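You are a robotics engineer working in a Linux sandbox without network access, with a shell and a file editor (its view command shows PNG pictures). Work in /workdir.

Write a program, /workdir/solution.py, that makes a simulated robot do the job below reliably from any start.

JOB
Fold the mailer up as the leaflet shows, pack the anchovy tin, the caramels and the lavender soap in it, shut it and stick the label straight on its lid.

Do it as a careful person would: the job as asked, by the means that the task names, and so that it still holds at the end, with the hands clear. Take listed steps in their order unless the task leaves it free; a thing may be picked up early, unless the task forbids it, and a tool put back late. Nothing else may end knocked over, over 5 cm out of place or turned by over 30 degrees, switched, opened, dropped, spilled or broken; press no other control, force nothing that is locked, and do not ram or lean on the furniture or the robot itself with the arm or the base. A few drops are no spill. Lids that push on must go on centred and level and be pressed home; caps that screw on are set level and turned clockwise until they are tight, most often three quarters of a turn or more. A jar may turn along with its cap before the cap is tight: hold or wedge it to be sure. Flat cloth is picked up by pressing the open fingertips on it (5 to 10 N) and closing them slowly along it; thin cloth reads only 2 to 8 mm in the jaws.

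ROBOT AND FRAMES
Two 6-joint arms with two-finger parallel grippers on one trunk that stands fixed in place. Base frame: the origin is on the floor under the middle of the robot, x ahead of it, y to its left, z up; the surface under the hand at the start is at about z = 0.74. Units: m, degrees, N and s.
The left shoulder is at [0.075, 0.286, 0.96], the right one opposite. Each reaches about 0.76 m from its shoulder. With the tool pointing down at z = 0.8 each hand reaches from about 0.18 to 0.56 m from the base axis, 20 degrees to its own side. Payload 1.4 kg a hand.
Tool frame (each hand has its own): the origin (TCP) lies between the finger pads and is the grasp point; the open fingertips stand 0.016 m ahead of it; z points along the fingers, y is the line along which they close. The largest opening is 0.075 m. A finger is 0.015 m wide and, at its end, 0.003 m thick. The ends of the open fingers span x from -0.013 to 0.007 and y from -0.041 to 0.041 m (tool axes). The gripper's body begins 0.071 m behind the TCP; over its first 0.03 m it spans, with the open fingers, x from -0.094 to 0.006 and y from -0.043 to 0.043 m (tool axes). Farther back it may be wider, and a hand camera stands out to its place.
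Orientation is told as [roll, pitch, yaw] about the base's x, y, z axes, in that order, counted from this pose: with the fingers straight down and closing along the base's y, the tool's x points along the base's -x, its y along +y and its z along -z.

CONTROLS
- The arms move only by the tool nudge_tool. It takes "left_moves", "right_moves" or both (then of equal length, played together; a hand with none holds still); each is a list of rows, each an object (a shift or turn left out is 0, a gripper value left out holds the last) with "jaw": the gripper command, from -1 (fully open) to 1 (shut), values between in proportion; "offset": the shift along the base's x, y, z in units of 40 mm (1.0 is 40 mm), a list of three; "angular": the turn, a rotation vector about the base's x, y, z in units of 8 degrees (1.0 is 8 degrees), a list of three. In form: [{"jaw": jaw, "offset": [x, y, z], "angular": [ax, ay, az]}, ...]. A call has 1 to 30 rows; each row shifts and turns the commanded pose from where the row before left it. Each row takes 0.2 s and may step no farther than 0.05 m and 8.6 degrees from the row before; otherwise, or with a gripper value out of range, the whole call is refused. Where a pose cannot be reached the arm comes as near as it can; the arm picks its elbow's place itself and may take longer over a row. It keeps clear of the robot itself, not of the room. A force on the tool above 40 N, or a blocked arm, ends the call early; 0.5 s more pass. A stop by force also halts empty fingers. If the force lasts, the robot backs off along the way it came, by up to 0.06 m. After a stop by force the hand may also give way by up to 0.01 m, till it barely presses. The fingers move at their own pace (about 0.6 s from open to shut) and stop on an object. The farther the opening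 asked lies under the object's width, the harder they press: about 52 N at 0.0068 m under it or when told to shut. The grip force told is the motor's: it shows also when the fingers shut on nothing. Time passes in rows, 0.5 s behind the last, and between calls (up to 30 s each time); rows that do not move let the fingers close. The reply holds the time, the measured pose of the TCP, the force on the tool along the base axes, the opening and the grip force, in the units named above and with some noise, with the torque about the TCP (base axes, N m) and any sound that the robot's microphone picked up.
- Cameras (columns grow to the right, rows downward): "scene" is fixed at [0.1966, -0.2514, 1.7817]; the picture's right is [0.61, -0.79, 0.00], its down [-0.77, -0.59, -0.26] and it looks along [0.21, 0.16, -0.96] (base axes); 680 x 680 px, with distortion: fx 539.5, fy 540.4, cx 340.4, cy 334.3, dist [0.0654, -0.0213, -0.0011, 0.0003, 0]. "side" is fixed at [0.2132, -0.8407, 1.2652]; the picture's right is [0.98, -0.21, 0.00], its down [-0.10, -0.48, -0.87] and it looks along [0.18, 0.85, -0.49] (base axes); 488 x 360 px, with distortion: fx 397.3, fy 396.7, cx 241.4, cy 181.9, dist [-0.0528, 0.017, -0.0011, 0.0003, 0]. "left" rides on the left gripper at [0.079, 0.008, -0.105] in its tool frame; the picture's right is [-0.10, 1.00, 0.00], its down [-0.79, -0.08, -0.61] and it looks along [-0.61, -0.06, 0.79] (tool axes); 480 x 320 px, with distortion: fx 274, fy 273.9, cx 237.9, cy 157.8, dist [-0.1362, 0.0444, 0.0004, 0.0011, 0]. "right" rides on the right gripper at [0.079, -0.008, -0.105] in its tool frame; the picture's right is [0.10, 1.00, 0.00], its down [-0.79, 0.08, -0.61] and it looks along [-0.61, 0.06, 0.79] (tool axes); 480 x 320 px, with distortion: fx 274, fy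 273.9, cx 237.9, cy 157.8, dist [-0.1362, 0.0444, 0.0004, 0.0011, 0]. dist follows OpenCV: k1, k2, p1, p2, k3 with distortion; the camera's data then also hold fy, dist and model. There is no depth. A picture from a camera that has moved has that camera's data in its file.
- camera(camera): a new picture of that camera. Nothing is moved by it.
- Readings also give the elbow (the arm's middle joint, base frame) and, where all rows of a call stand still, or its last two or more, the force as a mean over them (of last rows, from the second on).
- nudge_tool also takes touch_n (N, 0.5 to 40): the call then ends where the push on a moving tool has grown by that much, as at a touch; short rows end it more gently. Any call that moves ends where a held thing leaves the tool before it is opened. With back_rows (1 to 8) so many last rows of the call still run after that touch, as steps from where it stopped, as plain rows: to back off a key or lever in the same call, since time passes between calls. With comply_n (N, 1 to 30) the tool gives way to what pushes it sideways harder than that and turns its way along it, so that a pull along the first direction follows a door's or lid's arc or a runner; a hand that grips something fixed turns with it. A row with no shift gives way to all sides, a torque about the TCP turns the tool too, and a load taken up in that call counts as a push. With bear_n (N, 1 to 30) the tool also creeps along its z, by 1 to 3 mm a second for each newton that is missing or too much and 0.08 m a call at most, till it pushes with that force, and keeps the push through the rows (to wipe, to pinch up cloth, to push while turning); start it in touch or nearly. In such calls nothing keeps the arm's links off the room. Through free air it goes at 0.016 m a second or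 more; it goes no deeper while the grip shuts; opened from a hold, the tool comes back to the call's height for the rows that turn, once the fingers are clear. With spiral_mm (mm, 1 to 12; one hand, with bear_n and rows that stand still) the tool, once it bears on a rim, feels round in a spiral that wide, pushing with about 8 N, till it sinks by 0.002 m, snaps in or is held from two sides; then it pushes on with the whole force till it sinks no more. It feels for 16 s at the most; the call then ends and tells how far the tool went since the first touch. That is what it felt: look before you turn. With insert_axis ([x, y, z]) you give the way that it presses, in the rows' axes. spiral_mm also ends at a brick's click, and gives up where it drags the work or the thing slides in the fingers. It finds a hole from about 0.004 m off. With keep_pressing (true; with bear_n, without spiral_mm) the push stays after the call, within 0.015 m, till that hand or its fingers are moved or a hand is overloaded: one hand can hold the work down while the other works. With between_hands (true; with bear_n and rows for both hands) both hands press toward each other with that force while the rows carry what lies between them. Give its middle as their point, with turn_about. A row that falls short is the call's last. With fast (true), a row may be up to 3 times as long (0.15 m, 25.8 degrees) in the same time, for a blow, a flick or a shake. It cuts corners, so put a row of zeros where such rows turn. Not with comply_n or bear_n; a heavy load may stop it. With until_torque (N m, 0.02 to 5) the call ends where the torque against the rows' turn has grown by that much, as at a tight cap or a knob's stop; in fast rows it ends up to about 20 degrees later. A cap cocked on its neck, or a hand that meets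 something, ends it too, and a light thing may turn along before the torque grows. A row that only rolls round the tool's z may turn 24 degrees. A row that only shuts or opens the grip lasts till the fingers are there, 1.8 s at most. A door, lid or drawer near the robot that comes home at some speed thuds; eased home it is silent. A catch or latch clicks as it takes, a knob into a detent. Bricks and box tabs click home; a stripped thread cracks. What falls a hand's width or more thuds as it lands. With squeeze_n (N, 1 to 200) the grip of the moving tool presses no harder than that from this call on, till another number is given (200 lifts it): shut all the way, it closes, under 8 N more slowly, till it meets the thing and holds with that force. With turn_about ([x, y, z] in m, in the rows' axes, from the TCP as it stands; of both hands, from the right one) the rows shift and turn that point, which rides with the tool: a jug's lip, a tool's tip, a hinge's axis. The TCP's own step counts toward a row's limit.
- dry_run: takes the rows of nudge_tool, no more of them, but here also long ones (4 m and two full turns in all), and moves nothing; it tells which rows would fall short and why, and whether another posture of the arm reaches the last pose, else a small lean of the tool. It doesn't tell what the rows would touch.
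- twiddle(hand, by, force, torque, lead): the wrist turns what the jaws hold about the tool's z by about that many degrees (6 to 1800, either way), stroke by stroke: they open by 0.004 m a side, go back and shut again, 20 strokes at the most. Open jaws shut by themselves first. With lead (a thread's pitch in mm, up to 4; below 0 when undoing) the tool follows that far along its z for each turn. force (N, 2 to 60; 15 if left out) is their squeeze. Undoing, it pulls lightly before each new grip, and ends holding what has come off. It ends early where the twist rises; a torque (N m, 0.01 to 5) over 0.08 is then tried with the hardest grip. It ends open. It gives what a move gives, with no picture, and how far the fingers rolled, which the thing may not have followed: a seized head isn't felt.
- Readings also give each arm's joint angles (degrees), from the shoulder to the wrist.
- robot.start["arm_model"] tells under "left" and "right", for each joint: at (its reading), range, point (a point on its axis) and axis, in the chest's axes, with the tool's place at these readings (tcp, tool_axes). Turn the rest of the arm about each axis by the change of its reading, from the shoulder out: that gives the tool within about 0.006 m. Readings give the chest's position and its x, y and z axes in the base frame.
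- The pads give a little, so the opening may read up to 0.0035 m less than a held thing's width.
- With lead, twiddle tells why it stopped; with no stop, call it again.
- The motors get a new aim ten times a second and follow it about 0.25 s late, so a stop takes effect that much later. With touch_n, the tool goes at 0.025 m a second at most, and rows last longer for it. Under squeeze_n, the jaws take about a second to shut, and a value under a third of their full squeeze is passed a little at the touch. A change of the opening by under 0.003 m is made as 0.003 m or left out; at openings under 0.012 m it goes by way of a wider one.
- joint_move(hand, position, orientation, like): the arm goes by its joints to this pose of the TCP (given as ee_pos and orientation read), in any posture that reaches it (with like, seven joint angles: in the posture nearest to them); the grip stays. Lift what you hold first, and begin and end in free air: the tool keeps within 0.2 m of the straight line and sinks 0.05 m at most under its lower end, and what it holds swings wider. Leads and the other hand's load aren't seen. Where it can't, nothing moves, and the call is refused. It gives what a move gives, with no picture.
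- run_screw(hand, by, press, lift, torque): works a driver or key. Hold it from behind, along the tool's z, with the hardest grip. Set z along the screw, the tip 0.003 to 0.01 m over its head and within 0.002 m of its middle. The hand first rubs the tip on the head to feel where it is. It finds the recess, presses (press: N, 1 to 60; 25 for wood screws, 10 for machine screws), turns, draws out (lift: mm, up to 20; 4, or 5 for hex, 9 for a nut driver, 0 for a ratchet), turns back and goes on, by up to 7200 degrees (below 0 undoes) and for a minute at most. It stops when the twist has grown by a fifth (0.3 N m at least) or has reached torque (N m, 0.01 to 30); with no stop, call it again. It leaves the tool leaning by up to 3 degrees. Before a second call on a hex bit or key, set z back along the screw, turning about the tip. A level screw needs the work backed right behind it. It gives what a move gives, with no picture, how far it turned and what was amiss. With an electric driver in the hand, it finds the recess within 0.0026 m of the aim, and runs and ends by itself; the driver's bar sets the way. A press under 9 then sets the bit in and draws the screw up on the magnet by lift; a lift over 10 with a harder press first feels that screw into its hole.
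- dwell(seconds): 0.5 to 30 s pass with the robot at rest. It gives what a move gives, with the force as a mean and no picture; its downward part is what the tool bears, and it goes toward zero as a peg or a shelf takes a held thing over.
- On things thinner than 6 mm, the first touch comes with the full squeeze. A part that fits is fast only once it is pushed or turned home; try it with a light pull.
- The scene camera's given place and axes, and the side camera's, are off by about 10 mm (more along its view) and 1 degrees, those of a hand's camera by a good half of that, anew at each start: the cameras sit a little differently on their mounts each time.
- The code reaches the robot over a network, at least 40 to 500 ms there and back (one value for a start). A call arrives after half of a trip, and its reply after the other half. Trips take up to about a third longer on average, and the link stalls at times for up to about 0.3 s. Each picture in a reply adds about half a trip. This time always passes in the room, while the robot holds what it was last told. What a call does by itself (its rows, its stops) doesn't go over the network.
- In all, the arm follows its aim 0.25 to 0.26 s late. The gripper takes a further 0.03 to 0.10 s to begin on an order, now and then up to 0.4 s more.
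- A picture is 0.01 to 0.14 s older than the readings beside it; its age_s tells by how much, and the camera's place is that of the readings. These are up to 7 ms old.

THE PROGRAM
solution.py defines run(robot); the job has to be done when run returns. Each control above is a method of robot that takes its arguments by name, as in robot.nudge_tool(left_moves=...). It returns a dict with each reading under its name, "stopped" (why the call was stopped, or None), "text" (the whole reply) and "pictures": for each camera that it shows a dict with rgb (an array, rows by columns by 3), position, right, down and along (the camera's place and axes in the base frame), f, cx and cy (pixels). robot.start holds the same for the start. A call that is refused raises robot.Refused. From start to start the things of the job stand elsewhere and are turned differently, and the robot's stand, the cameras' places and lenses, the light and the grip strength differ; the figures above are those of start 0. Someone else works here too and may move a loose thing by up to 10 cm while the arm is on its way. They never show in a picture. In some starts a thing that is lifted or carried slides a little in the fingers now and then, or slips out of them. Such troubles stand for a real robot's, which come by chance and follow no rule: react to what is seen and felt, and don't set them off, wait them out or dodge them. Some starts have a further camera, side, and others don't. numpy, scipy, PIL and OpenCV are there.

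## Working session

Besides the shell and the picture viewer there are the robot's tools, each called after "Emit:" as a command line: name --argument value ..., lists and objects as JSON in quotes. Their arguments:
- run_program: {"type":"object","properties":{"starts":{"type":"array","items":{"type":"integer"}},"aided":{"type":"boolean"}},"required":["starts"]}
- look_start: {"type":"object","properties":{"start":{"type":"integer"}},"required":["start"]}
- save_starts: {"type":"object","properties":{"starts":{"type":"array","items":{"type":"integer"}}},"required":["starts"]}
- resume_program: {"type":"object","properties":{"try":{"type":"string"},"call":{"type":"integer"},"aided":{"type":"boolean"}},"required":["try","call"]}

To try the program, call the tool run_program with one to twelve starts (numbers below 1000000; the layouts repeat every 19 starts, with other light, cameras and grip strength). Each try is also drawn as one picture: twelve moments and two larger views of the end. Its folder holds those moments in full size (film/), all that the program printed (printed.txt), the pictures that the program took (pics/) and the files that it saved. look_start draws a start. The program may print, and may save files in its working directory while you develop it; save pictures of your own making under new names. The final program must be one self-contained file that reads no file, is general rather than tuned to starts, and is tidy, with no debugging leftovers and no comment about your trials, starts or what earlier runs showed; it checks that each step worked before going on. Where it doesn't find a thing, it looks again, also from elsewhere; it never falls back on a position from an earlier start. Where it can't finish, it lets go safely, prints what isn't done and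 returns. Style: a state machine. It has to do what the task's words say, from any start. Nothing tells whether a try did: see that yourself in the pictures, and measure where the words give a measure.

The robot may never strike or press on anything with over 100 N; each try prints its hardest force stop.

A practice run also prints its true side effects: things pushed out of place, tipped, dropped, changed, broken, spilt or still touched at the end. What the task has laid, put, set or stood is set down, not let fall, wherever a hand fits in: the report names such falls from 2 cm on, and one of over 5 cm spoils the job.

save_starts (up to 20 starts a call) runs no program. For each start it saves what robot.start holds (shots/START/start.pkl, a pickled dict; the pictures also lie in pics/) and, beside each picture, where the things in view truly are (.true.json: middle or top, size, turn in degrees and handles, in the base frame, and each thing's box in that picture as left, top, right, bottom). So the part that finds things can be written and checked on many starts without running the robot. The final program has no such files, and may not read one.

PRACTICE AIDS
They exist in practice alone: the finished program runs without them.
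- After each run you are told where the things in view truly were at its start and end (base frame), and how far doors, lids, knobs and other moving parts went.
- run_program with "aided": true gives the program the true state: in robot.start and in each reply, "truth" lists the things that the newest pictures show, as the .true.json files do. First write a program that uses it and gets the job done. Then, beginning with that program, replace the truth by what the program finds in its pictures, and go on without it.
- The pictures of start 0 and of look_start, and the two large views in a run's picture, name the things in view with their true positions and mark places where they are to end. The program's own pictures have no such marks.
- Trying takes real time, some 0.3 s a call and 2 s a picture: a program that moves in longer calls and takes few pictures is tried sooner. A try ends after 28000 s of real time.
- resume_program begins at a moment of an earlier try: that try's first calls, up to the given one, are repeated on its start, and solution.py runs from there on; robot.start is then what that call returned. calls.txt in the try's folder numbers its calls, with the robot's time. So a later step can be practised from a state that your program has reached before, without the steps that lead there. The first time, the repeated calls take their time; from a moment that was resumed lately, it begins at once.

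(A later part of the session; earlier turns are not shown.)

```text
truly, at the start (base frame, m): mailer middle [0.262, 0.04, 0.741], turned -99.0 degrees; anchovy tin middle [0.199, 0.458, 0.749], turned -31.0 degrees; mailer inside top [0.266, 0.039, 0.743], turned -99.0 degrees; caramels middle [0.388, 0.367, 0.749], turned 9.0 degrees; lavender soap middle [0.271, -0.293, 0.749], turned 42.0 degrees; label middle [0.389, -0.264, 0.815], turned -83.0 degrees; mailer left inner wall middle [0.295, 0.236, 0.741], turned to 0.0 degrees (shut 90.0, open 0.0); mailer left wall top middle [0.289, 0.202, 0.741], turned to 0.0 degrees (shut 90.0, open 0.0); mailer right outer wall middle [0.241, -0.088, 0.741], turned to -0.0 degrees (shut 90.0, open 0.0); mailer left outer wall middle [0.283, 0.168, 0.741], turned to -0.0 degrees (shut 90.0, open 0.0); mailer right wall top middle [0.235, -0.123, 0.741], turned to 0.0 degrees (shut 90.0, open 0.0); mailer right back ear middle [0.33, -0.094, 0.741], turned to 0.0 degrees (shut 90.0, open 0.0); mailer left back ear middle [0.37, 0.145, 0.741], turned to 0.0 degrees (shut 90.0, open 0.0); mailer right inner wall middle [0.23, -0.157, 0.741], turned to 0.0 degrees (shut 90.0, open 0.0); mailer right front ear middle [0.154, -0.065, 0.741], turned to -0.0 degrees (shut 90.0, open 0.0); mailer left front ear middle [0.194, 0.174, 0.741], turned to -0.0 degrees (shut 90.0, open 0.0)
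truly, at the end (base frame, m): mailer middle [0.384, 0.002, 0.741], turned -90.0 degrees; label middle [0.381, -0.019, 0.804], turned -89.0 degrees; label feeder middle [0.426, -0.26, 0.777], turned -84.0 degrees; mailer left wall top middle [0.384, 0.097, 0.804], turned to 94.5 degrees (shut 90.0, open 0.0); mailer right wall top middle [0.385, -0.093, 0.804], turned to 93.6 degrees (shut 90.0, open 0.0); mailer left outer wall middle [0.384, 0.1, 0.773], turned to 89.6 degrees (shut 90.0, open 0.0); mailer right outer wall middle [0.385, -0.097, 0.773], turned to 89.6 degrees (shut 90.0, open 0.0); mailer left inner wall middle [0.384, 0.093, 0.773], turned to 84.8 degrees (shut 90.0, open 0.0); mailer left lid wing middle [0.385, 0.088, 0.779], turned to 91.9 degrees (shut 90.0, open 0.0); mailer right inner wall middle [0.385, -0.089, 0.773], turned to 85.7 degrees (shut 90.0, open 0.0); mailer right lid wing middle [0.385, -0.085, 0.779], turned to 90.5 degrees (shut 90.0, open 0.0); mailer lid middle [0.385, 0.002, 0.802], turned to 91.2 degrees (shut 90.0, open 0.0); mailer front wall middle [0.325, 0.002, 0.773], turned to 89.3 degrees (shut 90.0, open 0.0); mailer tuck flap middle [0.328, 0.002, 0.772], turned to 88.3 degrees (shut 90.0, open 0.0); mailer back wall middle [0.443, 0.002, 0.773], turned to 91.1 degrees (shut 90.0, open 0.0)
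truly, parts that move: mailer left inner wall turns from 90 (shut) to 0 (open) degrees: 0 at the start, 0 to 106.8 on the way, 84.8 at the end; mailer left wall top turns from 90 (shut) to 0 (open) degrees: 0 at the start, 0 to 99.6 on the way, 94.5 at the end; mailer right outer wall turns from 90 (shut) to 0 (open) degrees: -0 at the start, -0 to 90.6 on the way, 89.6 at the end; mailer left outer wall turns from 90 (shut) to 0 (open) degrees: -0 at the start, -0 to 90.4 on the way, 89.6 at the end; mailer right wall top turns from 90 (shut) to 0 (open) degrees: 0 at the start, -0.7 to 98.5 on the way, 93.6 at the end; mailer right back ear turns from 90 (shut) to 0 (open) degrees: 0 at the start, -29 to 138.1 on the way, 89.5 at the end; mailer left back ear turns from 90 (shut) to 0 (open) degrees: 0 at the start, -28.8 to 138.2 on the way, 90 at the end; mailer right inner wall turns from 90 (shut) to 0 (open) degrees: 0 at the start, 0 to 109.6 on the way, 85.7 at the end

start 195: the program ran to its end; ended at 780 s after 497 calls; force stops 1, the hardest at 40 N; side effects: none; picture: runs/104_start195/film.png
truly, at the start (base frame, m): mailer middle [0.387, -0.059, 0.741], turned -102.0 degrees; anchovy tin middle [0.393, 0.273, 0.749], turned -74.0 degrees; mailer inside top [0.391, -0.06, 0.743], turned -102.0 degrees; caramels middle [0.613, 0.199, 0.749], turned 107.0 degrees; lavender soap middle [0.326, -0.37, 0.749], turned 77.0 degrees; label middle [0.448, -0.416, 0.815], turned -95.0 degrees; mailer left front ear middle [0.326, 0.078, 0.741], turned to -0.0 degrees (shut 90.0, open 0.0); mailer front wall middle [0.299, -0.04, 0.741], turned to 0.0 degrees (shut 90.0, open 0.0); mailer left outer wall middle [0.415, 0.068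, 0.741], turned to -0.0 degrees (shut 90.0, open 0.0); mailer right wall top middle [0.352, -0.22, 0.741], turned to 0.0 degrees (shut 90.0, open 0.0); mailer right inner wall middle [0.345, -0.254, 0.741], turned to 0.0 degrees (shut 90.0, open 0.0); mailer right outer wall middle [0.359, -0.186, 0.741], turned to -0.0 degrees (shut 90.0, open 0.0); mailer left wall top middle [0.422, 0.102, 0.741], turned to 0.0 degrees (shut 90.0, open 0.0); mailer right front ear middle [0.274, -0.159, 0.741], turned to -0.0 degrees (shut 90.0, open 0.0); mailer left inner wall middle [0.429, 0.135, 0.741], turned to 0.0 degrees (shut 90.0, open 0.0); mailer right back ear middle [0.448, -0.197, 0.741], turned to 0.0 degrees (shut 90.0, open 0.0)
truly, at the end (base frame, m): mailer middle [0.466, 0.008, 0.741], turned -83.0 degrees; anchovy tin middle [0.335, 0.445, 0.749], turned -74.0 degrees; mailer inside top [0.47, 0.008, 0.743], turned -83.0 degrees; caramels middle [0.613, 0.199, 0.749], turned 107.0 degrees; lavender soap middle [0.326, -0.37, 0.749], turned 77.0 degrees; label middle [0.448, -0.416, 0.815], turned -95.0 degrees; mailer right front ear middle [0.401, -0.122, 0.763], turned to 0.0 degrees (shut 90.0, open 0.0); mailer left inner wall middle [0.442, 0.205, 0.742], turned to 0.1 degrees (shut 90.0, open 0.0); mailer left lid wing middle [0.518, 0.125, 0.862], turned to 4.9 degrees (shut 90.0, open 0.0); mailer left wall top middle [0.446, 0.171, 0.742], turned to -0.1 degrees (shut 90.0, open 0.0); mailer left front ear middle [0.372, 0.119, 0.763], turned to -0.0 degrees (shut 90.0, open 0.0); mailer right inner wall middle [0.489, -0.19, 0.742], turned to -0.0 degrees (shut 90.0, open 0.0); mailer right wall top middle [0.485, -0.156, 0.742], turned to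 0.4 degrees (shut 90.0, open 0.0); mailer left outer wall middle [0.451, 0.137, 0.742], turned to 0.3 degrees (shut 90.0, open 0.0); mailer right lid wing middle [0.546, -0.094, 0.862], turned to 0.0 degrees (shut 90.0, open 0.0); mailer right outer wall middle [0.481, -0.121, 0.741], turned to -0.0 degrees (shut 90.0, open 0.0)
truly, parts that move: mailer left front ear turns from 90 (shut) to 0 (open) degrees: -0 at the start, -0 to -0 on the way, -0 at the end; mailer front wall turns from 90 (shut) to 0 (open) degrees: 0 at the start, 0 to 82.1 on the way, 45.9 at the end; mailer left outer wall turns from 90 (shut) to 0 (open) degrees: -0 at the start, -0 to 2.4 on the way, 0.3 at the end; mailer right wall top turns from 90 (shut) to 0 (open) degrees: 0 at the start, 0 to 0.4 on the way, 0.4 at the end; mailer right inner wall turns from 90 (shut) to 0 (open) degrees: 0 at the start, 0 to 0 on the way, -0 at the end; mailer right outer wall turns from 90 (shut) to 0 (open) degrees: -0 at the start, -0 to 2.3 on the way, -0 at the end; mailer left wall top turns from 90 (shut) to 0 (open) degrees: 0 at the start, -0.1 to 0 on the way, -0.1 at the end; mailer right front ear turns from 90 (shut) to 0 (open) degrees: -0 at the start, -0 to -0 on the way, 0 at the end

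start 196: the program ran to its end; ended at 925 s after 603 calls; force stops 1, the hardest at 40 N; side effects: none; picture: runs/104_start196/film.png
truly, at the start (base frame, m): mailer middle [0.464, 0.114, 0.741], turned -84.0 degrees; anchovy tin middle [0.453, 0.552, 0.749], turned -162.0 degrees; mailer inside top [0.468, 0.114, 0.743], turned -84.0 degrees; caramels middle [0.615, 0.441, 0.749], turned 95.0 degrees; lavender soap middle [0.48, -0.251, 0.749], turned 53.0 degrees; label middle [0.619, -0.147, 0.815], turned -84.0 degrees; mailer right front ear middle [0.387, -0.016, 0.741], turned to -0.0 degrees (shut 90.0, open 0.0); mailer left front ear middle [0.363, 0.225, 0.741], turned to -0.0 degrees (shut 90.0, open 0.0); mailer left inner wall middle [0.444, 0.312, 0.741], turned to 0.0 degrees (shut 90.0, open 0.0); mailer left wall top middle [0.447, 0.278, 0.741], turned to 0.0 degrees (shut 90.0, open 0.0); mailer left outer wall middle [0.451, 0.243, 0.741], turned to -0.0 degrees (shut 90.0, open 0.0); mailer right wall top middle [0.48, -0.05, 0.741], turned to 0.0 degrees (shut 90.0, open 0.0); mailer right inner wall middle [0.484, -0.085, 0.741], turned to 0.0 degrees (shut 90.0, open 0.0); mailer right outer wall middle [0.477, -0.016, 0.741], turned to -0.0 degrees (shut 90.0, open 0.0); mailer front wall middle [0.374, 0.105, 0.741], turned to 0.0 degrees (shut 90.0, open 0.0); mailer left back ear middle [0.54, 0.243, 0.741], turned to 0.0 degrees (shut 90.0, open 0.0)
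truly, at the end (base frame, m): mailer middle [0.446, -0.036, 0.741], turned -80.0 degrees; anchovy tin middle [0.453, 0.552, 0.749], turned -162.0 degrees; mailer inside top [0.45, -0.035, 0.743], turned -80.0 degrees; caramels middle [0.615, 0.441, 0.749], turned 95.0 degrees; lavender soap middle [0.53, -0.455, 0.749], turned 60.0 degrees; label middle [0.619, -0.147, 0.815], turned -84.0 degrees; mailer right front ear middle [0.386, -0.169, 0.762], turned to -0.1 degrees (shut 90.0, open 0.0); mailer left inner wall middle [0.413, 0.16, 0.742], turned to -0.0 degrees (shut 90.0, open 0.0); mailer left wall top middle [0.418, 0.127, 0.742], turned to 0.7 degrees (shut 90.0, open 0.0); mailer left front ear middle [0.346, 0.07, 0.762], turned to -0.0 degrees (shut 90.0, open 0.0); mailer left lid wing middle [0.495, 0.084, 0.862], turned to 4.2 degrees (shut 90.0, open 0.0); mailer right inner wall middle [0.479, -0.232, 0.742], turned to 0.0 degrees (shut 90.0, open 0.0); mailer right wall top middle [0.473, -0.198, 0.742], turned to 0.4 degrees (shut 90.0, open 0.0); mailer left outer wall middle [0.424, 0.092, 0.742], turned to 0.2 degrees (shut 90.0, open 0.0); mailer right outer wall middle [0.467, -0.164, 0.741], turned to -0.0 degrees (shut 90.0, open 0.0); mailer right lid wing middle [0.534, -0.133, 0.862], turned to 0.2 degrees (shut 90.0, open 0.0)
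truly, parts that move: mailer right front ear turns from 90 (shut) to 0 (open) degrees: -0 at the start, -0.1 to -0 on the way, -0.1 at the end; mailer left front ear turns from 90 (shut) to 0 (open) degrees: -0 at the start, -0 to -0 on the way, -0 at the end; mailer left inner wall turns from 90 (shut) to 0 (open) degrees: 0 at the start, 0 to 0 on the way, -0 at the end; mailer left wall top turns from 90 (shut) to 0 (open) degrees: 0 at the start, 0 to 0.7 on the way, 0.7 at the end; mailer left outer wall turns from 90 (shut) to 0 (open) degrees: -0 at the start, -0 to 3.1 on the way, 0.2 at the end; mailer right wall top turns from 90 (shut) to 0 (open) degrees: 0 at the start, -0.1 to 0.5 on the way, 0.4 at the end; mailer right inner wall turns from 90 (shut) to 0 (open) degrees: 0 at the start, 0 to 0.1 on the way, 0 at the end; mailer right outer wall turns from 90 (shut) to 0 (open) degrees: -0 at the start, -0 to 2.9 on the way, -0 at the end

start 197: the program ran to its end; ended at 2847 s after 1649 calls; force stops 1, the hardest at 40 N; side effects: none; picture: runs/104_start197/film.png
truly, at the start (base frame, m): mailer middle [0.38, 0.076, 0.741], turned -93.0 degrees; anchovy tin middle [0.377, 0.377, 0.749], turned 27.0 degrees; mailer inside top [0.384, 0.076, 0.743], turned -93.0 degrees; caramels middle [0.592, 0.329, 0.749], turned -65.0 degrees; lavender soap middle [0.614, -0.124, 0.749], turned -94.0 degrees; label middle [0.432, -0.218, 0.815], turned -64.0 degrees; mailer left front ear middle [0.296, 0.201, 0.742], turned to 0.0 degrees (shut 90.0, open 0.0); mailer left wall top middle [0.387, 0.241, 0.742], turned to -0.0 degrees (shut 90.0, open 0.0); mailer left outer wall middle [0.385, 0.206, 0.742], turned to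 0.0 degrees (shut 90.0, open 0.0); mailer left inner wall middle [0.389, 0.275, 0.742], turned to -0.0 degrees (shut 90.0, open 0.0); mailer front wall middle [0.289, 0.08, 0.741], turned to -0.0 degrees (shut 90.0, open 0.0); mailer left back ear middle [0.474, 0.193, 0.742], turned to 0.0 degrees (shut 90.0, open 0.0); mailer back wall middle [0.47, 0.072, 0.741], turned to 0.0 degrees (shut 90.0, open 0.0); mailer left lid wing middle [0.564, 0.178, 0.742], turned to 0.0 degrees (shut 90.0, open 0.0); label feeder middle [0.465, -0.202, 0.777], turned -64.0 degrees; mailer right front ear middle [0.285, -0.041, 0.741], turned to -0.0 degrees (shut 90.0, open 0.0)
truly, at the end (base frame, m): label middle [0.397, -0.028, 0.804], turned -93.0 degrees; label feeder middle [0.463, -0.212, 0.777], turned -73.0 degrees; mailer right wall top middle [0.393, -0.103, 0.804], turned to 92.8 degrees (shut 90.0, open 0.0); mailer left wall top middle [0.406, 0.087, 0.804], turned to 94.0 degrees (shut 90.0, open 0.0); mailer right outer wall middle [0.392, -0.106, 0.773], turned to 89.6 degrees (shut 90.0, open 0.0); mailer left outer wall middle [0.406, 0.09, 0.773], turned to 89.6 degrees (shut 90.0, open 0.0); mailer right inner wall middle [0.393, -0.099, 0.773], turned to 86.6 degrees (shut 90.0, open 0.0); mailer right lid wing middle [0.394, -0.094, 0.779], turned to 92.0 degrees (shut 90.0, open 0.0); mailer left inner wall middle [0.406, 0.083, 0.773], turned to 85.4 degrees (shut 90.0, open 0.0); mailer left lid wing middle [0.406, 0.078, 0.779], turned to 91.9 degrees (shut 90.0, open 0.0); mailer lid middle [0.4, -0.008, 0.802], turned to 91.2 degrees (shut 90.0, open 0.0); mailer front wall middle [0.34, -0.004, 0.773], turned to 89.3 degrees (shut 90.0, open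 0.0); mailer tuck flap middle [0.343, -0.004, 0.772], turned to 88.4 degrees (shut 90.0, open 0.0); mailer back wall middle [0.458, -0.012, 0.773], turned to 91.1 degrees (shut 90.0, open 0.0)
truly, parts that move: mailer left front ear turns from 90 (shut) to 0 (open) degrees: 0 at the start, -19.4 to 142 on the way, 89.5 at the end; mailer left wall top turns from 90 (shut) to 0 (open) degrees: -0 at the start, -0 to 99.2 on the way, 94 at the end; mailer left outer wall turns from 90 (shut) to 0 (open) degrees: 0 at the start, 0 to 90.4 on the way, 89.6 at the end; mailer left inner wall turns from 90 (shut) to 0 (open) degrees: -0 at the start, -0 to 106.8 on the way, 85.4 at the end; mailer front wall turns from 90 (shut) to 0 (open) degrees: -0 at the start, -0.1 to 143.4 on the way, 89.3 at the end; mailer left back ear turns from 90 (shut) to 0 (open) degrees: 0 at the start, -37 to 141.2 on the way, 90 at the end; mailer back wall turns from 90 (shut) to 0 (open) degrees: 0 at the start, 0 to 99.7 on the way, 91.1 at the end; mailer left lid wing turns from 90 (shut) to 0 (open) degrees: 0 at the start, -7.7 to 154.3 on the way, 91.9 at the end

start 200: the program ran to its end; ended at 1177 s after 636 calls; force stops 0; side effects: none; picture: runs/104_start200/film.png
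truly, at the start (base frame, m): mailer middle [0.378, 0.158, 0.741], turned -87.0 degrees; anchovy tin middle [0.54, 0.411, 0.749], turned -138.0 degrees; mailer inside top [0.382, 0.158, 0.743], turned -87.0 degrees; caramels middle [0.524, 0.599, 0.749], turned 34.0 degrees; lavender soap middle [0.454, -0.16, 0.749], turned 96.0 degrees; label middle [0.571, -0.074, 0.815], turned -104.0 degrees; mailer left outer wall middle [0.37, 0.287, 0.741], turned to -0.0 degrees (shut 90.0, open 0.0); mailer left wall top middle [0.368, 0.322, 0.741], turned to 0.0 degrees (shut 90.0, open 0.0); mailer left front ear middle [0.282, 0.273, 0.741], turned to -0.0 degrees (shut 90.0, open 0.0); mailer left inner wall middle [0.366, 0.356, 0.741], turned to 0.0 degrees (shut 90.0, open 0.0); mailer left back ear middle [0.46, 0.284, 0.741], turned to 0.0 degrees (shut 90.0, open 0.0); mailer front wall middle [0.288, 0.152, 0.741], turned to 0.0 degrees (shut 90.0, open 0.0); mailer back wall middle [0.469, 0.163, 0.741], turned to -0.0 degrees (shut 90.0, open 0.0); mailer left lid wing middle [0.551, 0.278, 0.741], turned to 0.0 degrees (shut 90.0, open 0.0); mailer lid middle [0.557, 0.168, 0.741], turned to -0.0 degrees (shut 90.0, open 0.0); mailer right front ear middle [0.296, 0.031, 0.741], turned to -0.0 degrees (shut 90.0, open 0.0)
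truly, at the end (base frame, m): mailer middle [0.44, -0.008, 0.741], turned -90.0 degrees; anchovy tin middle [0.54, 0.411, 0.749], turned -138.0 degrees; mailer inside top [0.444, -0.007, 0.743], turned -90.0 degrees; caramels middle [0.524, 0.599, 0.749], turned 34.0 degrees; lavender soap middle [0.558, -0.428, 0.749], turned 96.0 degrees; label middle [0.571, -0.074, 0.815], turned -104.0 degrees; mailer right front ear middle [0.359, -0.129, 0.763], turned to -0.0 degrees (shut 90.0, open 0.0); mailer right inner wall middle [0.44, -0.207, 0.742], turned to -0.0 degrees (shut 90.0, open 0.0); mailer left inner wall middle [0.439, 0.192, 0.743], turned to -0.0 degrees (shut 90.0, open 0.0); mailer left front ear middle [0.358, 0.113, 0.763], turned to 0.0 degrees (shut 90.0, open 0.0); mailer right wall top middle [0.44, -0.172, 0.742], turned to 0.4 degrees (shut 90.0, open 0.0); mailer right lid wing middle [0.503, -0.118, 0.863], turned to 1.4 degrees (shut 90.0, open 0.0); mailer left wall top middle [0.439, 0.157, 0.742], turned to 0.4 degrees (shut 90.0, open 0.0); mailer left lid wing middle [0.502, 0.103, 0.863], turned to 2.6 degrees (shut 90.0, open 0.0); mailer right outer wall middle [0.44, -0.138, 0.742], turned to 0.0 degrees (shut 90.0, open 0.0); mailer left outer wall middle [0.439, 0.122, 0.742], turned to 0.5 degrees (shut 90.0, open 0.0)
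truly, parts that move: mailer left outer wall turns from 90 (shut) to 0 (open) degrees: -0 at the start, -0 to 2.5 on the way, 0.5 at the end; mailer left wall top turns from 90 (shut) to 0 (open) degrees: 0 at the start, 0 to 0.4 on the way, 0.4 at the end; mailer left front ear turns from 90 (shut) to 0 (open) degrees: -0 at the start, -0 to -0 on the way, 0 at the end; mailer left inner wall turns from 90 (shut) to 0 (open) degrees: 0 at the start, 0 to 0 on the way, -0 at the end; mailer left back ear turns from 90 (shut) to 0 (open) degrees: 0 at the start, -35.1 to 0.1 on the way, -17.8 at the end; mailer front wall turns from 90 (shut) to 0 (open) degrees: 0 at the start, -0.2 to 78.9 on the way, 44.3 at the end; mailer back wall turns from 90 (shut) to 0 (open) degrees: -0 at the start, -0 to 101.1 on the way, 87.2 at the end; mailer left lid wing turns from 90 (shut) to 0 (open) degrees: 0 at the start, 0 to 14.9 on the way, 2.6 at the end

start 203: the program ran to its end; ended at 2223 s after 1569 calls; force stops 1, the hardest at 40 N; side effects: none; picture: runs/104_start203/film.png
truly, at the start (base frame, m): mailer middle [0.41, 0.092, 0.741], turned 36.0 degrees; anchovy tin middle [0.361, 0.457, 0.749], turned 150.0 degrees; mailer inside top [0.408, 0.096, 0.743], turned 36.0 degrees; caramels middle [0.493, 0.484, 0.749], turned 135.0 degrees; lavender soap middle [0.268, -0.131, 0.749], turned 137.0 degrees; label middle [0.583, -0.142, 0.815], turned -89.0 degrees; mailer left wall top middle [0.277, -0.005, 0.741], turned to 0.0 degrees (shut 90.0, open 0.0); mailer left inner wall middle [0.249, -0.025, 0.741], turned to 0.0 degrees (shut 90.0, open 0.0); mailer lid middle [0.304, 0.237, 0.741], turned to -0.0 degrees (shut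 90.0, open 0.0); mailer left outer wall middle [0.305, 0.016, 0.741], turned to -0.0 degrees (shut 90.0, open 0.0); mailer tuck flap middle [0.254, 0.306, 0.741], turned to -0.0 degrees (shut 90.0, open 0.0); mailer left front ear middle [0.365, -0.051, 0.741], turned to -0.0 degrees (shut 90.0, open 0.0); mailer right lid wing middle [0.393, 0.303, 0.741], turned to 0.0 degrees (shut 90.0, open 0.0); mailer left back ear middle [0.26, 0.093, 0.741], turned to 0.0 degrees (shut 90.0, open 0.0); mailer back wall middle [0.357, 0.166, 0.741], turned to -0.0 degrees (shut 90.0, open 0.0); mailer left lid wing middle [0.215, 0.173, 0.741], turned to 0.0 degrees (shut 90.0, open 0.0)
truly, at the end (base frame, m): label middle [0.379, -0.075, 0.804], turned -94.0 degrees; mailer right wall top middle [0.372, -0.147, 0.804], turned to 93.2 degrees (shut 90.0, open 0.0); mailer left wall top middle [0.386, 0.043, 0.804], turned to 92.8 degrees (shut 90.0, open 0.0); mailer right outer wall middle [0.372, -0.15, 0.773], turned to 89.6 degrees (shut 90.0, open 0.0); mailer left outer wall middle [0.386, 0.047, 0.773], turned to 89.6 degrees (shut 90.0, open 0.0); mailer left inner wall middle [0.386, 0.04, 0.773], turned to 86.5 degrees (shut 90.0, open 0.0); mailer right inner wall middle [0.372, -0.143, 0.773], turned to 86.2 degrees (shut 90.0, open 0.0); mailer left lid wing middle [0.386, 0.034, 0.779], turned to 92.3 degrees (shut 90.0, open 0.0); mailer right lid wing middle [0.373, -0.138, 0.779], turned to 92.1 degrees (shut 90.0, open 0.0); mailer front wall middle [0.32, -0.047, 0.773], turned to 89.3 degrees (shut 90.0, open 0.0); mailer lid middle [0.38, -0.052, 0.802], turned to 91.2 degrees (shut 90.0, open 0.0); mailer tuck flap middle [0.323, -0.047, 0.772],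 turned to 88.4 degrees (shut 90.0, open 0.0); mailer back wall middle [0.437, -0.056, 0.773], turned to 91.1 degrees (shut 90.0, open 0.0); label feeder middle [0.62, -0.141, 0.777], turned -89.0 degrees
truly, parts that move: mailer left wall top turns from 90 (shut) to 0 (open) degrees: 0 at the start, 0 to 98.3 on the way, 92.8 at the end; mailer left inner wall turns from 90 (shut) to 0 (open) degrees: 0 at the start, 0 to 107.3 on the way, 86.5 at the end; mailer lid turns from 90 (shut) to 0 (open) degrees: -0 at the start, -16.7 to 91.2 on the way, 91.2 at the end; mailer left outer wall turns from 90 (shut) to 0 (open) degrees: -0 at the start, -0 to 90.4 on the way, 89.6 at the end; mailer tuck flap turns from 90 (shut) to 0 (open) degrees: -0 at the start, -0 to 116.1 on the way, 88.4 at the end; mailer left front ear turns from 90 (shut) to 0 (open) degrees: -0 at the start, -68.1 to 139.2 on the way, 89.5 at the end; mailer right lid wing turns from 90 (shut) to 0 (open) degrees: 0 at the start, 0 to 155 on the way, 92.1 at the end; mailer left back ear turns from 90 (shut) to 0 (open) degrees: 0 at the start, -32.5 to 140.5 on the way, 90 at the end

start 204: the program ran to its end; ended at 1128 s after 589 calls; force stops 1, the hardest at 40 N; side effects: none; picture: runs/104_start204/film.png
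truly, at the start (base frame, m): mailer middle [0.396, 0.078, 0.741], turned -107.0 degrees; anchovy tin middle [0.443, 0.373, 0.749], turned -145.0 degrees; mailer inside top [0.4, 0.077, 0.743], turned -107.0 degrees; caramels middle [0.598, 0.279, 0.749], turned 106.0 degrees; lavender soap middle [0.349, -0.236, 0.749], turned -80.0 degrees; label middle [0.589, -0.28, 0.815], turned -95.0 degrees; mailer left front ear middle [0.347, 0.221, 0.741], turned to -0.0 degrees (shut 90.0, open 0.0); mailer left outer wall middle [0.435, 0.203, 0.741], turned to -0.0 degrees (shut 90.0, open 0.0); mailer left wall top middle [0.445, 0.236, 0.741], turned to 0.0 degrees (shut 90.0, open 0.0); mailer left inner wall middle [0.455, 0.269, 0.741], turned to 0.0 degrees (shut 90.0, open 0.0); mailer right front ear middle [0.275, -0.011, 0.741], turned to -0.0 degrees (shut 90.0, open 0.0); mailer right wall top middle [0.347, -0.079, 0.741], turned to 0.0 degrees (shut 90.0, open 0.0); mailer right inner wall middle [0.337, -0.112, 0.741], turned to 0.0 degrees (shut 90.0, open 0.0); mailer right outer wall middle [0.358, -0.046, 0.741], turned to -0.0 degrees (shut 90.0, open 0.0); mailer front wall middle [0.31, 0.105, 0.741], turned to 0.0 degrees (shut 90.0, open 0.0); mailer left back ear middle [0.517, 0.168, 0.741], turned to 0.0 degrees (shut 90.0, open 0.0)
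truly, at the end (base frame, m): mailer middle [0.45, 0.078, 0.741], turned -73.0 degrees; anchovy tin middle [0.487, 0.504, 0.749], turned -151.0 degrees; mailer inside top [0.454, 0.079, 0.743], turned -73.0 degrees; caramels middle [0.598, 0.279, 0.749], turned 106.0 degrees; lavender soap middle [0.349, -0.236, 0.749], turned -80.0 degrees; label middle [0.589, -0.28, 0.815], turned -95.0 degrees; mailer left inner wall middle [0.391, 0.268, 0.742], turned to -0.0 degrees (shut 90.0, open 0.0); mailer left lid wing middle [0.482, 0.204, 0.862], turned to 0.0 degrees (shut 90.0, open 0.0); mailer right front ear middle [0.41, -0.061, 0.763], turned to -0.0 degrees (shut 90.0, open 0.0); mailer left wall top middle [0.401, 0.236, 0.742], turned to 0.4 degrees (shut 90.0, open 0.0); mailer left front ear middle [0.338, 0.17, 0.763], turned to -0.0 degrees (shut 90.0, open 0.0); mailer left outer wall middle [0.412, 0.202, 0.742], turned to 0.1 degrees (shut 90.0, open 0.0); mailer left back ear middle [0.48, 0.213, 0.771], turned to -16.0 degrees (shut 90.0, open 0.0); mailer right inner wall middle [0.509, -0.112, 0.742], turned to -0.1 degrees (shut 90.0, open 0.0); mailer right wall top middle [0.499, -0.079, 0.742], turned to 0.3 degrees (shut 90.0, open 0.0); mailer right outer wall middle [0.488, -0.046, 0.742], turned to 0.0 degrees (shut 90.0, open 0.0)
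truly, parts that move: mailer left front ear turns from 90 (shut) to 0 (open) degrees: -0 at the start, -0 to -0 on the way, -0 at the end; mailer left outer wall turns from 90 (shut) to 0 (open) degrees: -0 at the start, -0 to 2.2 on the way, 0.1 at the end; mailer left wall top turns from 90 (shut) to 0 (open) degrees: 0 at the start, 0 to 0.4 on the way, 0.4 at the end; mailer left inner wall turns from 90 (shut) to 0 (open) degrees: 0 at the start, 0 to 0 on the way, -0 at the end; mailer right front ear turns from 90 (shut) to 0 (open) degrees: -0 at the start, -0 to -0 on the way, -0 at the end; mailer right wall top turns from 90 (shut) to 0 (open) degrees: 0 at the start, 0 to 1 on the way, 0.3 at the end; mailer right inner wall turns from 90 (shut) to 0 (open) degrees: 0 at the start, -0.1 to 0 on the way, -0.1 at the end; mailer right outer wall turns from 90 (shut) to 0 (open) degrees: -0 at the start, -0 to 2.3 on the way, 0 at the end

start 207: the program ran to its end; ended at 2047 s after 1333 calls; force stops 0; side effects: none; picture: runs/104_start207/film.png
truly, at the start (base frame, m): mailer middle [0.382, -0.047, 0.741], turned -53.0 degrees; anchovy tin middle [0.43, 0.351, 0.749], turned 74.0 degrees; mailer inside top [0.386, -0.044, 0.743], turned -53.0 degrees; caramels middle [0.312, 0.268, 0.749], turned -127.0 degrees; lavender soap middle [0.624, -0.251, 0.749], turned -39.0 degrees; label middle [0.489, -0.431, 0.815], turned -110.0 degrees; mailer left wall top middle [0.284, 0.086, 0.741], turned to 0.0 degrees (shut 90.0, open 0.0); mailer left outer wall middle [0.305, 0.058, 0.741], turned to -0.0 degrees (shut 90.0, open 0.0); mailer left inner wall middle [0.264, 0.113, 0.741], turned to 0.0 degrees (shut 90.0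, open 0.0); mailer left back ear middle [0.382, 0.104, 0.741], turned to 0.0 degrees (shut 90.0, open 0.0); mailer left front ear middle [0.239, -0.003, 0.741], turned to -0.0 degrees (shut 90.0, open 0.0); mailer left lid wing middle [0.461, 0.149, 0.741], turned to 0.0 degrees (shut 90.0, open 0.0); mailer back wall middle [0.455, 0.007, 0.741], turned to -0.0 degrees (shut 90.0, open 0.0); mailer front wall middle [0.31, -0.101, 0.741], turned to 0.0 degrees (shut 90.0, open 0.0); mailer right front ear middle [0.383, -0.197, 0.741], turned to -0.0 degrees (shut 90.0, open 0.0); mailer lid middle [0.526, 0.06, 0.741], turned to -0.0 degrees (shut 90.0, open 0.0)
truly, at the end (base frame, m): mailer middle [0.399, 0.001, 0.741], turned -91.0 degrees; label middle [0.393, -0.025, 0.804], turned -91.0 degrees; mailer left wall top middle [0.4, 0.096, 0.804], turned to 93.2 degrees (shut 90.0, open 0.0); mailer right wall top middle [0.397, -0.094, 0.804], turned to 93.1 degrees (shut 90.0, open 0.0); mailer left outer wall middle [0.4, 0.1, 0.773], turned to 89.6 degrees (shut 90.0, open 0.0); mailer right outer wall middle [0.397, -0.097, 0.773], turned to 89.6 degrees (shut 90.0, open 0.0); mailer left inner wall middle [0.4, 0.093, 0.773], turned to 86.1 degrees (shut 90.0, open 0.0); mailer left lid wing middle [0.401, 0.087, 0.779], turned to 91.8 degrees (shut 90.0, open 0.0); mailer right inner wall middle [0.397, -0.09, 0.773], turned to 86.3 degrees (shut 90.0, open 0.0); mailer right lid wing middle [0.398, -0.085, 0.779], turned to 93.0 degrees (shut 90.0, open 0.0); mailer lid middle [0.399, 0.001, 0.802], turned to 91.2 degrees (shut 90.0, open 0.0); mailer front wall middle [0.339, 0.002, 0.773], turned to 89.3 degrees (shut 90.0, open 0.0); label feeder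 middle [0.523, -0.444, 0.777], turned -110.0 degrees; mailer back wall middle [0.457, 0.0, 0.773], turned to 91.1 degrees (shut 90.0, open 0.0)
truly, parts that move: mailer left wall top turns from 90 (shut) to 0 (open) degrees: 0 at the start, 0 to 98.3 on the way, 93.2 at the end; mailer left outer wall turns from 90 (shut) to 0 (open) degrees: -0 at the start, -0.1 to 90.4 on the way, 89.6 at the end; mailer left inner wall turns from 90 (shut) to 0 (open) degrees: 0 at the start, 0 to 107.5 on the way, 86.1 at the end; mailer left back ear turns from 90 (shut) to 0 (open) degrees: 0 at the start, -32.5 to 144.2 on the way, 90.1 at the end; mailer left front ear turns from 90 (shut) to 0 (open) degrees: -0 at the start, -56.3 to 139.5 on the way, 89.5 at the end; mailer left lid wing turns from 90 (shut) to 0 (open) degrees: 0 at the start, -6.8 to 154.5 on the way, 91.8 at the end; mailer back wall turns from 90 (shut) to 0 (open) degrees: -0 at the start, -0 to 101 on the way, 91.1 at the end; mailer front wall turns from 90 (shut) to 0 (open) degrees: 0 at the start, 0 to 154.5 on the way, 89.3 at the end

start 208: the program ran to its end; ended at 828 s after 505 calls; force stops 0; side effects: none; picture: runs/104_start208/film.png
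truly, at the start (base frame, m): mailer middle [0.396, 0.134, 0.741], turned -100.0 degrees; anchovy tin middle [0.507, 0.402, 0.749], turned 10.0 degrees; mailer inside top [0.4, 0.133, 0.743], turned -100.0 degrees; caramels middle [0.603, 0.294, 0.749], turned 163.0 degrees; lavender soap middle [0.647, -0.118, 0.749], turned -95.0 degrees; label middle [0.402, -0.26, 0.815], turned -75.0 degrees; mailer right inner wall middle [0.363, -0.062, 0.741], turned to 0.0 degrees (shut 90.0, open 0.0); mailer right front ear middle [0.288, 0.029, 0.741], turned to -0.0 degrees (shut 90.0, open 0.0); mailer right wall top middle [0.368, -0.029, 0.741], turned to 0.0 degrees (shut 90.0, open 0.0); mailer right outer wall middle [0.374, 0.006, 0.741], turned to -0.0 degrees (shut 90.0, open 0.0); mailer right back ear middle [0.464, 0.0, 0.741], turned to 0.0 degrees (shut 90.0, open 0.0); label feeder middle [0.438, -0.251, 0.777], turned -75.0 degrees; mailer left inner wall middle [0.429, 0.33, 0.741], turned to 0.0 degrees (shut 90.0, open 0.0); mailer front wall middle [0.307, 0.149, 0.741], turned to 0.0 degrees (shut 90.0, open 0.0); mailer left front ear middle [0.328, 0.268, 0.741], turned to -0.0 degrees (shut 90.0, open 0.0); mailer left wall top middle [0.423, 0.297, 0.741], turned to 0.0 degrees (shut 90.0, open 0.0)
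truly, at the end (base frame, m): mailer middle [0.515, 0.091, 0.741], turned -74.0 degrees; anchovy tin middle [0.507, 0.402, 0.749], turned 10.0 degrees; mailer inside top [0.519, 0.092, 0.743], turned -74.0 degrees; caramels middle [0.603, 0.294, 0.749], turned 163.0 degrees; lavender soap middle [0.649, -0.117, 0.749], turned -95.0 degrees; label middle [0.402, -0.26, 0.815], turned -75.0 degrees; label feeder middle [0.438, -0.251, 0.777], turned -75.0 degrees; mailer left inner wall middle [0.461, 0.283, 0.742], turned to -0.1 degrees (shut 90.0, open 0.0); mailer left lid wing middle [0.549, 0.216, 0.862], turned to 3.8 degrees (shut 90.0, open 0.0); mailer right front ear middle [0.471, -0.047, 0.763], turned to -0.1 degrees (shut 90.0, open 0.0); mailer left wall top middle [0.47, 0.25, 0.742], turned to 0.3 degrees (shut 90.0, open 0.0); mailer left front ear middle [0.404, 0.186, 0.763], turned to 0.0 degrees (shut 90.0, open 0.0); mailer left outer wall middle [0.48, 0.216, 0.742], turned to 0.1 degrees (shut 90.0, open 0.0); mailer left back ear middle [0.549, 0.226, 0.771], turned to -17.3 degrees (shut 90.0, open 0.0); mailer right inner wall middle [0.569, -0.1, 0.742], turned to 0.0 degrees (shut 90.0, open 0.0); mailer right wall top middle [0.56, -0.067, 0.742], turned to 0.3 degrees (shut 90.0, open 0.0)
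truly, parts that move: mailer right inner wall turns from 90 (shut) to 0 (open) degrees: 0 at the start, 0 to 0.1 on the way, 0 at the end; mailer right front ear turns from 90 (shut) to 0 (open) degrees: -0 at the start, -0.1 to -0 on the way, -0.1 at the end; mailer right wall top turns from 90 (shut) to 0 (open) degrees: 0 at the start, -0.1 to 0.3 on the way, 0.3 at the end; mailer right outer wall turns from 90 (shut) to 0 (open) degrees: -0 at the start, -0 to 2.2 on the way, 0 at the end; mailer right back ear turns from 90 (shut) to 0 (open) degrees: 0 at the start, -34.9 to 0 on the way, -17.4 at the end; mailer left inner wall turns from 90 (shut) to 0 (open) degrees: 0 at the start, -0.1 to 0 on the way, -0.1 at the end; mailer front wall turns from 90 (shut) to 0 (open) degrees: 0 at the start, 0 to 79.7 on the way, 44.4 at the end; mailer left front ear turns from 90 (shut) to 0 (open) degrees: -0 at the start, -0 to -0 on the way, 0 at the end
```

```bash
cd /workdir; awk '/== stand the front/{f=1} f' runs/104_start200/trace.txt | grep -v "locate" | cut -c1-200 | head -60; for s in 190 191 193 194 195 196 197 200 203 204 207 208; do echo "-- $s: $(grep -c '== stand the front' runs/104_start$s/trace.txt)"; grep '!!' runs/104_start$s/trace.txt | cut -c1-170; done
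```

```text
  [361] == stand the front wall up ('left', 158)
  [362] room r 10
  [366] SEE mailer  373 -38 y0.2 err -11 4 0.2 0.1s
  [370] room l 8
  [373] SEE mailer  373 -37 y0.5 err -12 3 0.5 0.1s
  [374] swing 53 force 1.0 l [-90.6  52.8  36.7] miss [-1.   1.7  0.4] felt [0.5 0.3 1.6]
  [375] swing 62 force 0.9 l [-86.8  52.7  39. ] miss [3.6 1.8 3.8] felt [0.4 1.4 3. ]
  [376] swing 72 force 1.4 l [-76.   52.9  46.4] miss [ 0.8  1.6 -0. ] felt [1.2 0.7 1.7]
  [377] swing 81 force 1.5 l [-71.5  54.8  47.5] miss [ 4.1 -0.5  1.1] felt [ 2.   0.2 -0.2]
  [378] swing 91 force 1.9 l [-65.1  56.9  47.7] miss [ 5.5 -2.7  1.7] felt [2.4 0.2 0.1]
  [379] swing 101 force 2.5 l [-56.2  59.9  47.1] miss [ 4.7 -6.   1.8] felt [ 2.9 -0.6 -0.9]
  [380] swing 110 force 2.9 l [-49.3  61.1  44.8] miss [ 5.6 -7.5  2.3] felt [ 3.1 -0.8 -1.3]
  [381] swing 120 force 3.4 l [-43.2  62.8  38.9] miss [  6.3 -10.1   4. ] felt [ 3.5 -1.3 -2. ]
  [382] swing 129 force 3.7 l [-37.5  64.1  32.5] miss [  6.6 -12.6   5.5] felt [ 3.5 -1.6 -2.5]
  [383] swing 139 force 3.9 l [-34.8  63.5  25.7] miss [  9.6 -13.8   7. ] felt [ 3.7 -1.7 -2.9]
  [384] swing 148 force 4.0 l [-34.2  61.9  17.9] miss [ 15.  -14.7   9.6] felt [ 4.  -1.7 -3.7]
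  [385] swing 158 force 3.9 l [-30.1  61.3   8.6] miss [ 19.1 -16.1  13.7] felt [ 2.7 -0.7 -1.4]
  [386] held l [-28.5  61.6   8.4] miss [ 17.5 -16.4  13.9] felt [ 2.4 -0.7 -0.5]
  [393] room l 68
  [396] room r 86
  [401] search mailer 1.00
  [401] SEE mailer  396 -32 y-11.5 err -12 3 0.5 F=93(44) 2.8s
  [401] scan front 93 44 245
  [401] scan left front ear 1 0 4
  [401] scan right front ear -1 0 1
  [401] SEE mailer  396 -32 y-11.5 err -12 3 0.5 F=44(44) 0.3s
--- snapshot at call 401
  [401] rooms [22.   3.3]
  [401] == stand the front wall up ('right', 164)
  [402] room l 12
  [406] SEE mailer  396 -33 y-11.6 err -12 2 0.4 0.2s
  [410] room r 8
  [413] SEE mailer  397 -34 y-11.7 err -12 2 0.3 0.2s
  [414] swing 53 force 1.0 r [-90.4 -52.4  37.1] miss [-1.  -2.2  0.2] felt [ 0.4 -0.5  1.3]
  [415] swing 62 force 0.9 r [-83.8 -52.3  41.6] miss [ 0.6 -2.2  1.1] felt [ 0.5 -0.8  1.3]
  [416] swing 71 force 1.0 r [-76.6 -52.6  45.4] miss [ 1.  -1.9  0.9] felt [ 1.  -0.5  1. ]
  [417] swing 81 force 1.2 r [-72.2 -53.8  46.6] miss [ 4.1 -0.6  1.9] felt [ 1.4 -0.7  0.8]
  [418] swing 90 force 1.6 r [-64.4 -57.5  47. ] miss [4.  3.2 2.4] felt [1.9 0.  0.8]
  [419] swing 99 force 2.0 r [-58.2 -58.5  46.1] miss [5.5 4.5 2.9] felt [ 2.5  0.3 -0.4]
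  [420] swing 108 force 2.5 r [-49.8 -60.5  44.7] miss [4.8 6.9 2.9] felt [ 2.6  0.6 -0.6]
  [421] swing 118 force 2.9 r [-45.4 -61.4  38.5] miss [7.2 8.5 5.4] felt [ 3.   0.6 -0.1]
  [422] swing 127 force 3.2 r [-40.9 -62.   33.7] miss [ 8.7 10.1  5.6] felt [ 3.6  1.1 -1.4]
  [423] swing 136 force 3.6 r [-35.1 -62.6  27.2] miss [ 8.4 12.4  7. ] felt [ 2.7  0.9 -0.1]
  [424] swing 145 force 3.7 r [-34.2 -60.5  19.6] miss [13.  12.5  9.5] felt [ 3.1  0.9 -1.7]
  [425] swing 155 force 3.6 r [-31.6 -60.4  11.6] miss [17.6 14.7 12.6] felt [ 2.9  0.8 -2.1]
  [426] swing 164 force 3.2 r [-25.7 -59.8   5.4] miss [20.4 14.8 12.9] felt [ 2.7  0.7 -1.6]
  [427] held r [-24.7 -59.4   4.6] miss [19.4 14.3 13.6] felt [ 2.4  0.6 -0.6]
  [434] room l 90
  [437] room r 88
  [442] search mailer 1.00
  [442] SEE mailer  420 -42 y1.7 err -13 3 -0.3 F=98(44) B=86 4.5s
  [442] scan front 98 40 256
  [442] scan left front ear -1 4 7
  [442] scan right front ear -0 0 3
  [442] SEE mailer  420 -42 y1.6 err -13 3 -0.4 F=44(44) 0.6s
--- snapshot at call 442
  [442] rooms [-2.2 20.8]
  [442] == stand the front wall up ('left', 164)
  [443] room r 13
  [447] SEE mailer  421 -42 y1.7 err -12 3 -0.3 0.3s
-- 190: 5
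-- 191: 3
  !! the right strip has caught on something ['drive', 'advance', 'working', 'roll_side', 'expect']
  !! stopped in row 4 (right hand): the arm was blocked; the commanded pose is now the measured one ['go', 'go', 'follow', 'send', 'play']
  !! the right strip has caught on something ['drive', 'advance', 'working', 'roll_side', 'expect']
  !! the right strip has caught on something ['drive', 'advance', 'working', 'roll_side', 'expect']
  !! the right strip has caught on something ['drive', 'advance', 'working', 'roll_side', 'expect']
-- 193: 5
-- 194: 2
  !! the lavender soap has moved ['pack', 'pick', 'fetch', 'drag', 'near_good']
-- 195: 5
  !! stopped in row 3 (left hand): the force on the tool passed its limit at 40 N (the readings are from after the stop); the commanded pose is now the measured one ['pre
-- 196: 5
  !! stopped in row 3 (left hand): the force on the tool passed its limit at 40 N (the readings are from after the stop); the commanded pose is now the measured one ['swi
-- 197: 2
  !! the caramels has moved ['arrange', 'clear', 'clear_away', 'drag', 'near_good']
  !! stopped in row 2 (right hand): the force on the tool passed its limit at 40 N (the readings are from after the stop); the commanded pose is now the measured one ['go
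  !! the right hand has no room at [ 0.6 -0.2  0.8] ['pack', 'pick', 'near_good', 'travel', 'route']
  !! the right hand has no room at [ 0.6 -0.2  0.8] ['pack', 'pick', 'near_good', 'travel', 'route']
-- 200: 5
-- 203: 3
  !! the right strip has caught on something ['drive', 'advance', 'working', 'roll_side', 'expect']
  !! the right strip has caught on something ['drive', 'advance', 'working', 'roll_side', 'expect']
  !! stopped in row 2 (right hand): the force on the tool passed its limit at 40 N (the readings are from after the stop); the commanded pose is now the measured one ['go
-- 204: 5
  !! an arm fell short of its path ['overfold_front', 'let_go', 'go', 'follow', 'send']
  !! an arm fell short of its path ['advance', 'recovering', 'withdraw', 'ease', 'send']
-- 207: 4
-- 208: 5
```

```bash
cd /workdir; cat dev/lg.py dev/fw1.py; ls runs/104_start200 | head -30
```

```text
import pickle,sys,glob,numpy as np
sys.path.insert(0,'/workdir/dev')
from rig2 import *
def LOG(run): return stream(glob.glob(f'/workdir/runs/{run}*')[0]+'/log.pkl')
def tr(l,names): 
    T={NAMES[t['name']]:t['now'] for t in l['r'].get('truth',[]) if t['name'] in NAMES}
    return ' '.join(f"{AB[c]}={T[c]:.0f}" for c in T if AB[c] in names)
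if __name__=='__main__':
    L=LOG(sys.argv[1]);a,b=map(int,sys.argv[2:4]);h=sys.argv[4];names=sys.argv[5].split(',')
    for l in L:
        r=l['r']
        if a<=l['n']<=b and l['name']!='camera':
            m=[t for t in r.get('truth',[]) if t['name']=='mailer']
            print(l['n'],l['name'][:5],np.array(r[h+'_ee_pos'])*1e3,'op %.1f g%.0f'%(r[h+'_opening']*1e3,r[h+'_grip_force']),'F',np.array(r[h+'_ft_force']).round(),tr(l,names),m and (np.array(m[0]['centre'])*1e3).round(),[x[:90] for x in r['text'].split('\n') if x.startswith(('heard','stopped')) or 'short' in x] or '')
import sys,glob,re
from lg import *
for d in sorted(sum([glob.glob(f'/workdir/runs/{r}_start*') for r in sys.argv[1:]],[])):
    L={l['n']:l for l in stream(d+'/log.pkl')};T=open(d+'/trace.txt').read().split('\n')
    for t in T:
        m=re.match(r"\s*\[(\d+)\] == stand the front wall up \('(\w+)",t)
        if not m: continue
        n,h=int(m[1]),OTHER[m[2]];w,tr=pickle.load(open(d+f'/ctx_{n}.pkl','rb'));a=w.hands[h]
        ks=[k for k in range(n+4,n+12) if k in L and L[k]['name']=='nudge_tool' and h+'_moves' in L[k]['kw'] and L[k]['r'][h+'_ee_pos'][2]<0.768]
        if len(ks)<2: continue
        F=[length(np.array(L[k]['r'][h+'_ft_force'])) for k in ks]
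        r=L[ks[0]]['r'];a.read(r);b=balls_at(a,a.posture(a.pose[None]),0)[0];z=b[:,2]-RADII-TABLE;z[BALLS[:,3]*(BALLS[:,0]==3)<0]+=0
        body=np.where((BALLS[:,0]<3)|(BALLS[:,3]<-0.04),z,1);i=body.argmin();loc=place(inverse(w.box),b[i])
        k2=next(k for k in range(n+12,n+60) if L[k]['name']=='dwell');f=[t['now'] for t in L[k2]['r'].get('truth',[]) if t['name']=='mailer front wall']
        print(d.split('/')[-1].ljust(12),h[0],'box %.0f %.0f y%.0f'%(*w.box[:2,3]*1e3,heading(w.box)),'F',np.round(F),'tip z %.1f'%((a.tip[2]-TABLE)*1e3),'low %.1f'%(body[i]*1e3),BALLS[i,:4]*[1,1e3,1e3,1e3],'at',(loc[:2]*1e3).round(),'held',np.round(f))
calls.txt
ctx_167.pkl
ctx_206.pkl
ctx_361.pkl
ctx_401.pkl
ctx_442.pkl
ctx_484.pkl
ctx_552.pkl
ctx_58.pkl
ctx_595.pkl
ctx_636.pkl
film
film.png
log.pkl
looks.pkl
pics
printed.txt
solution.py
trace.txt
```

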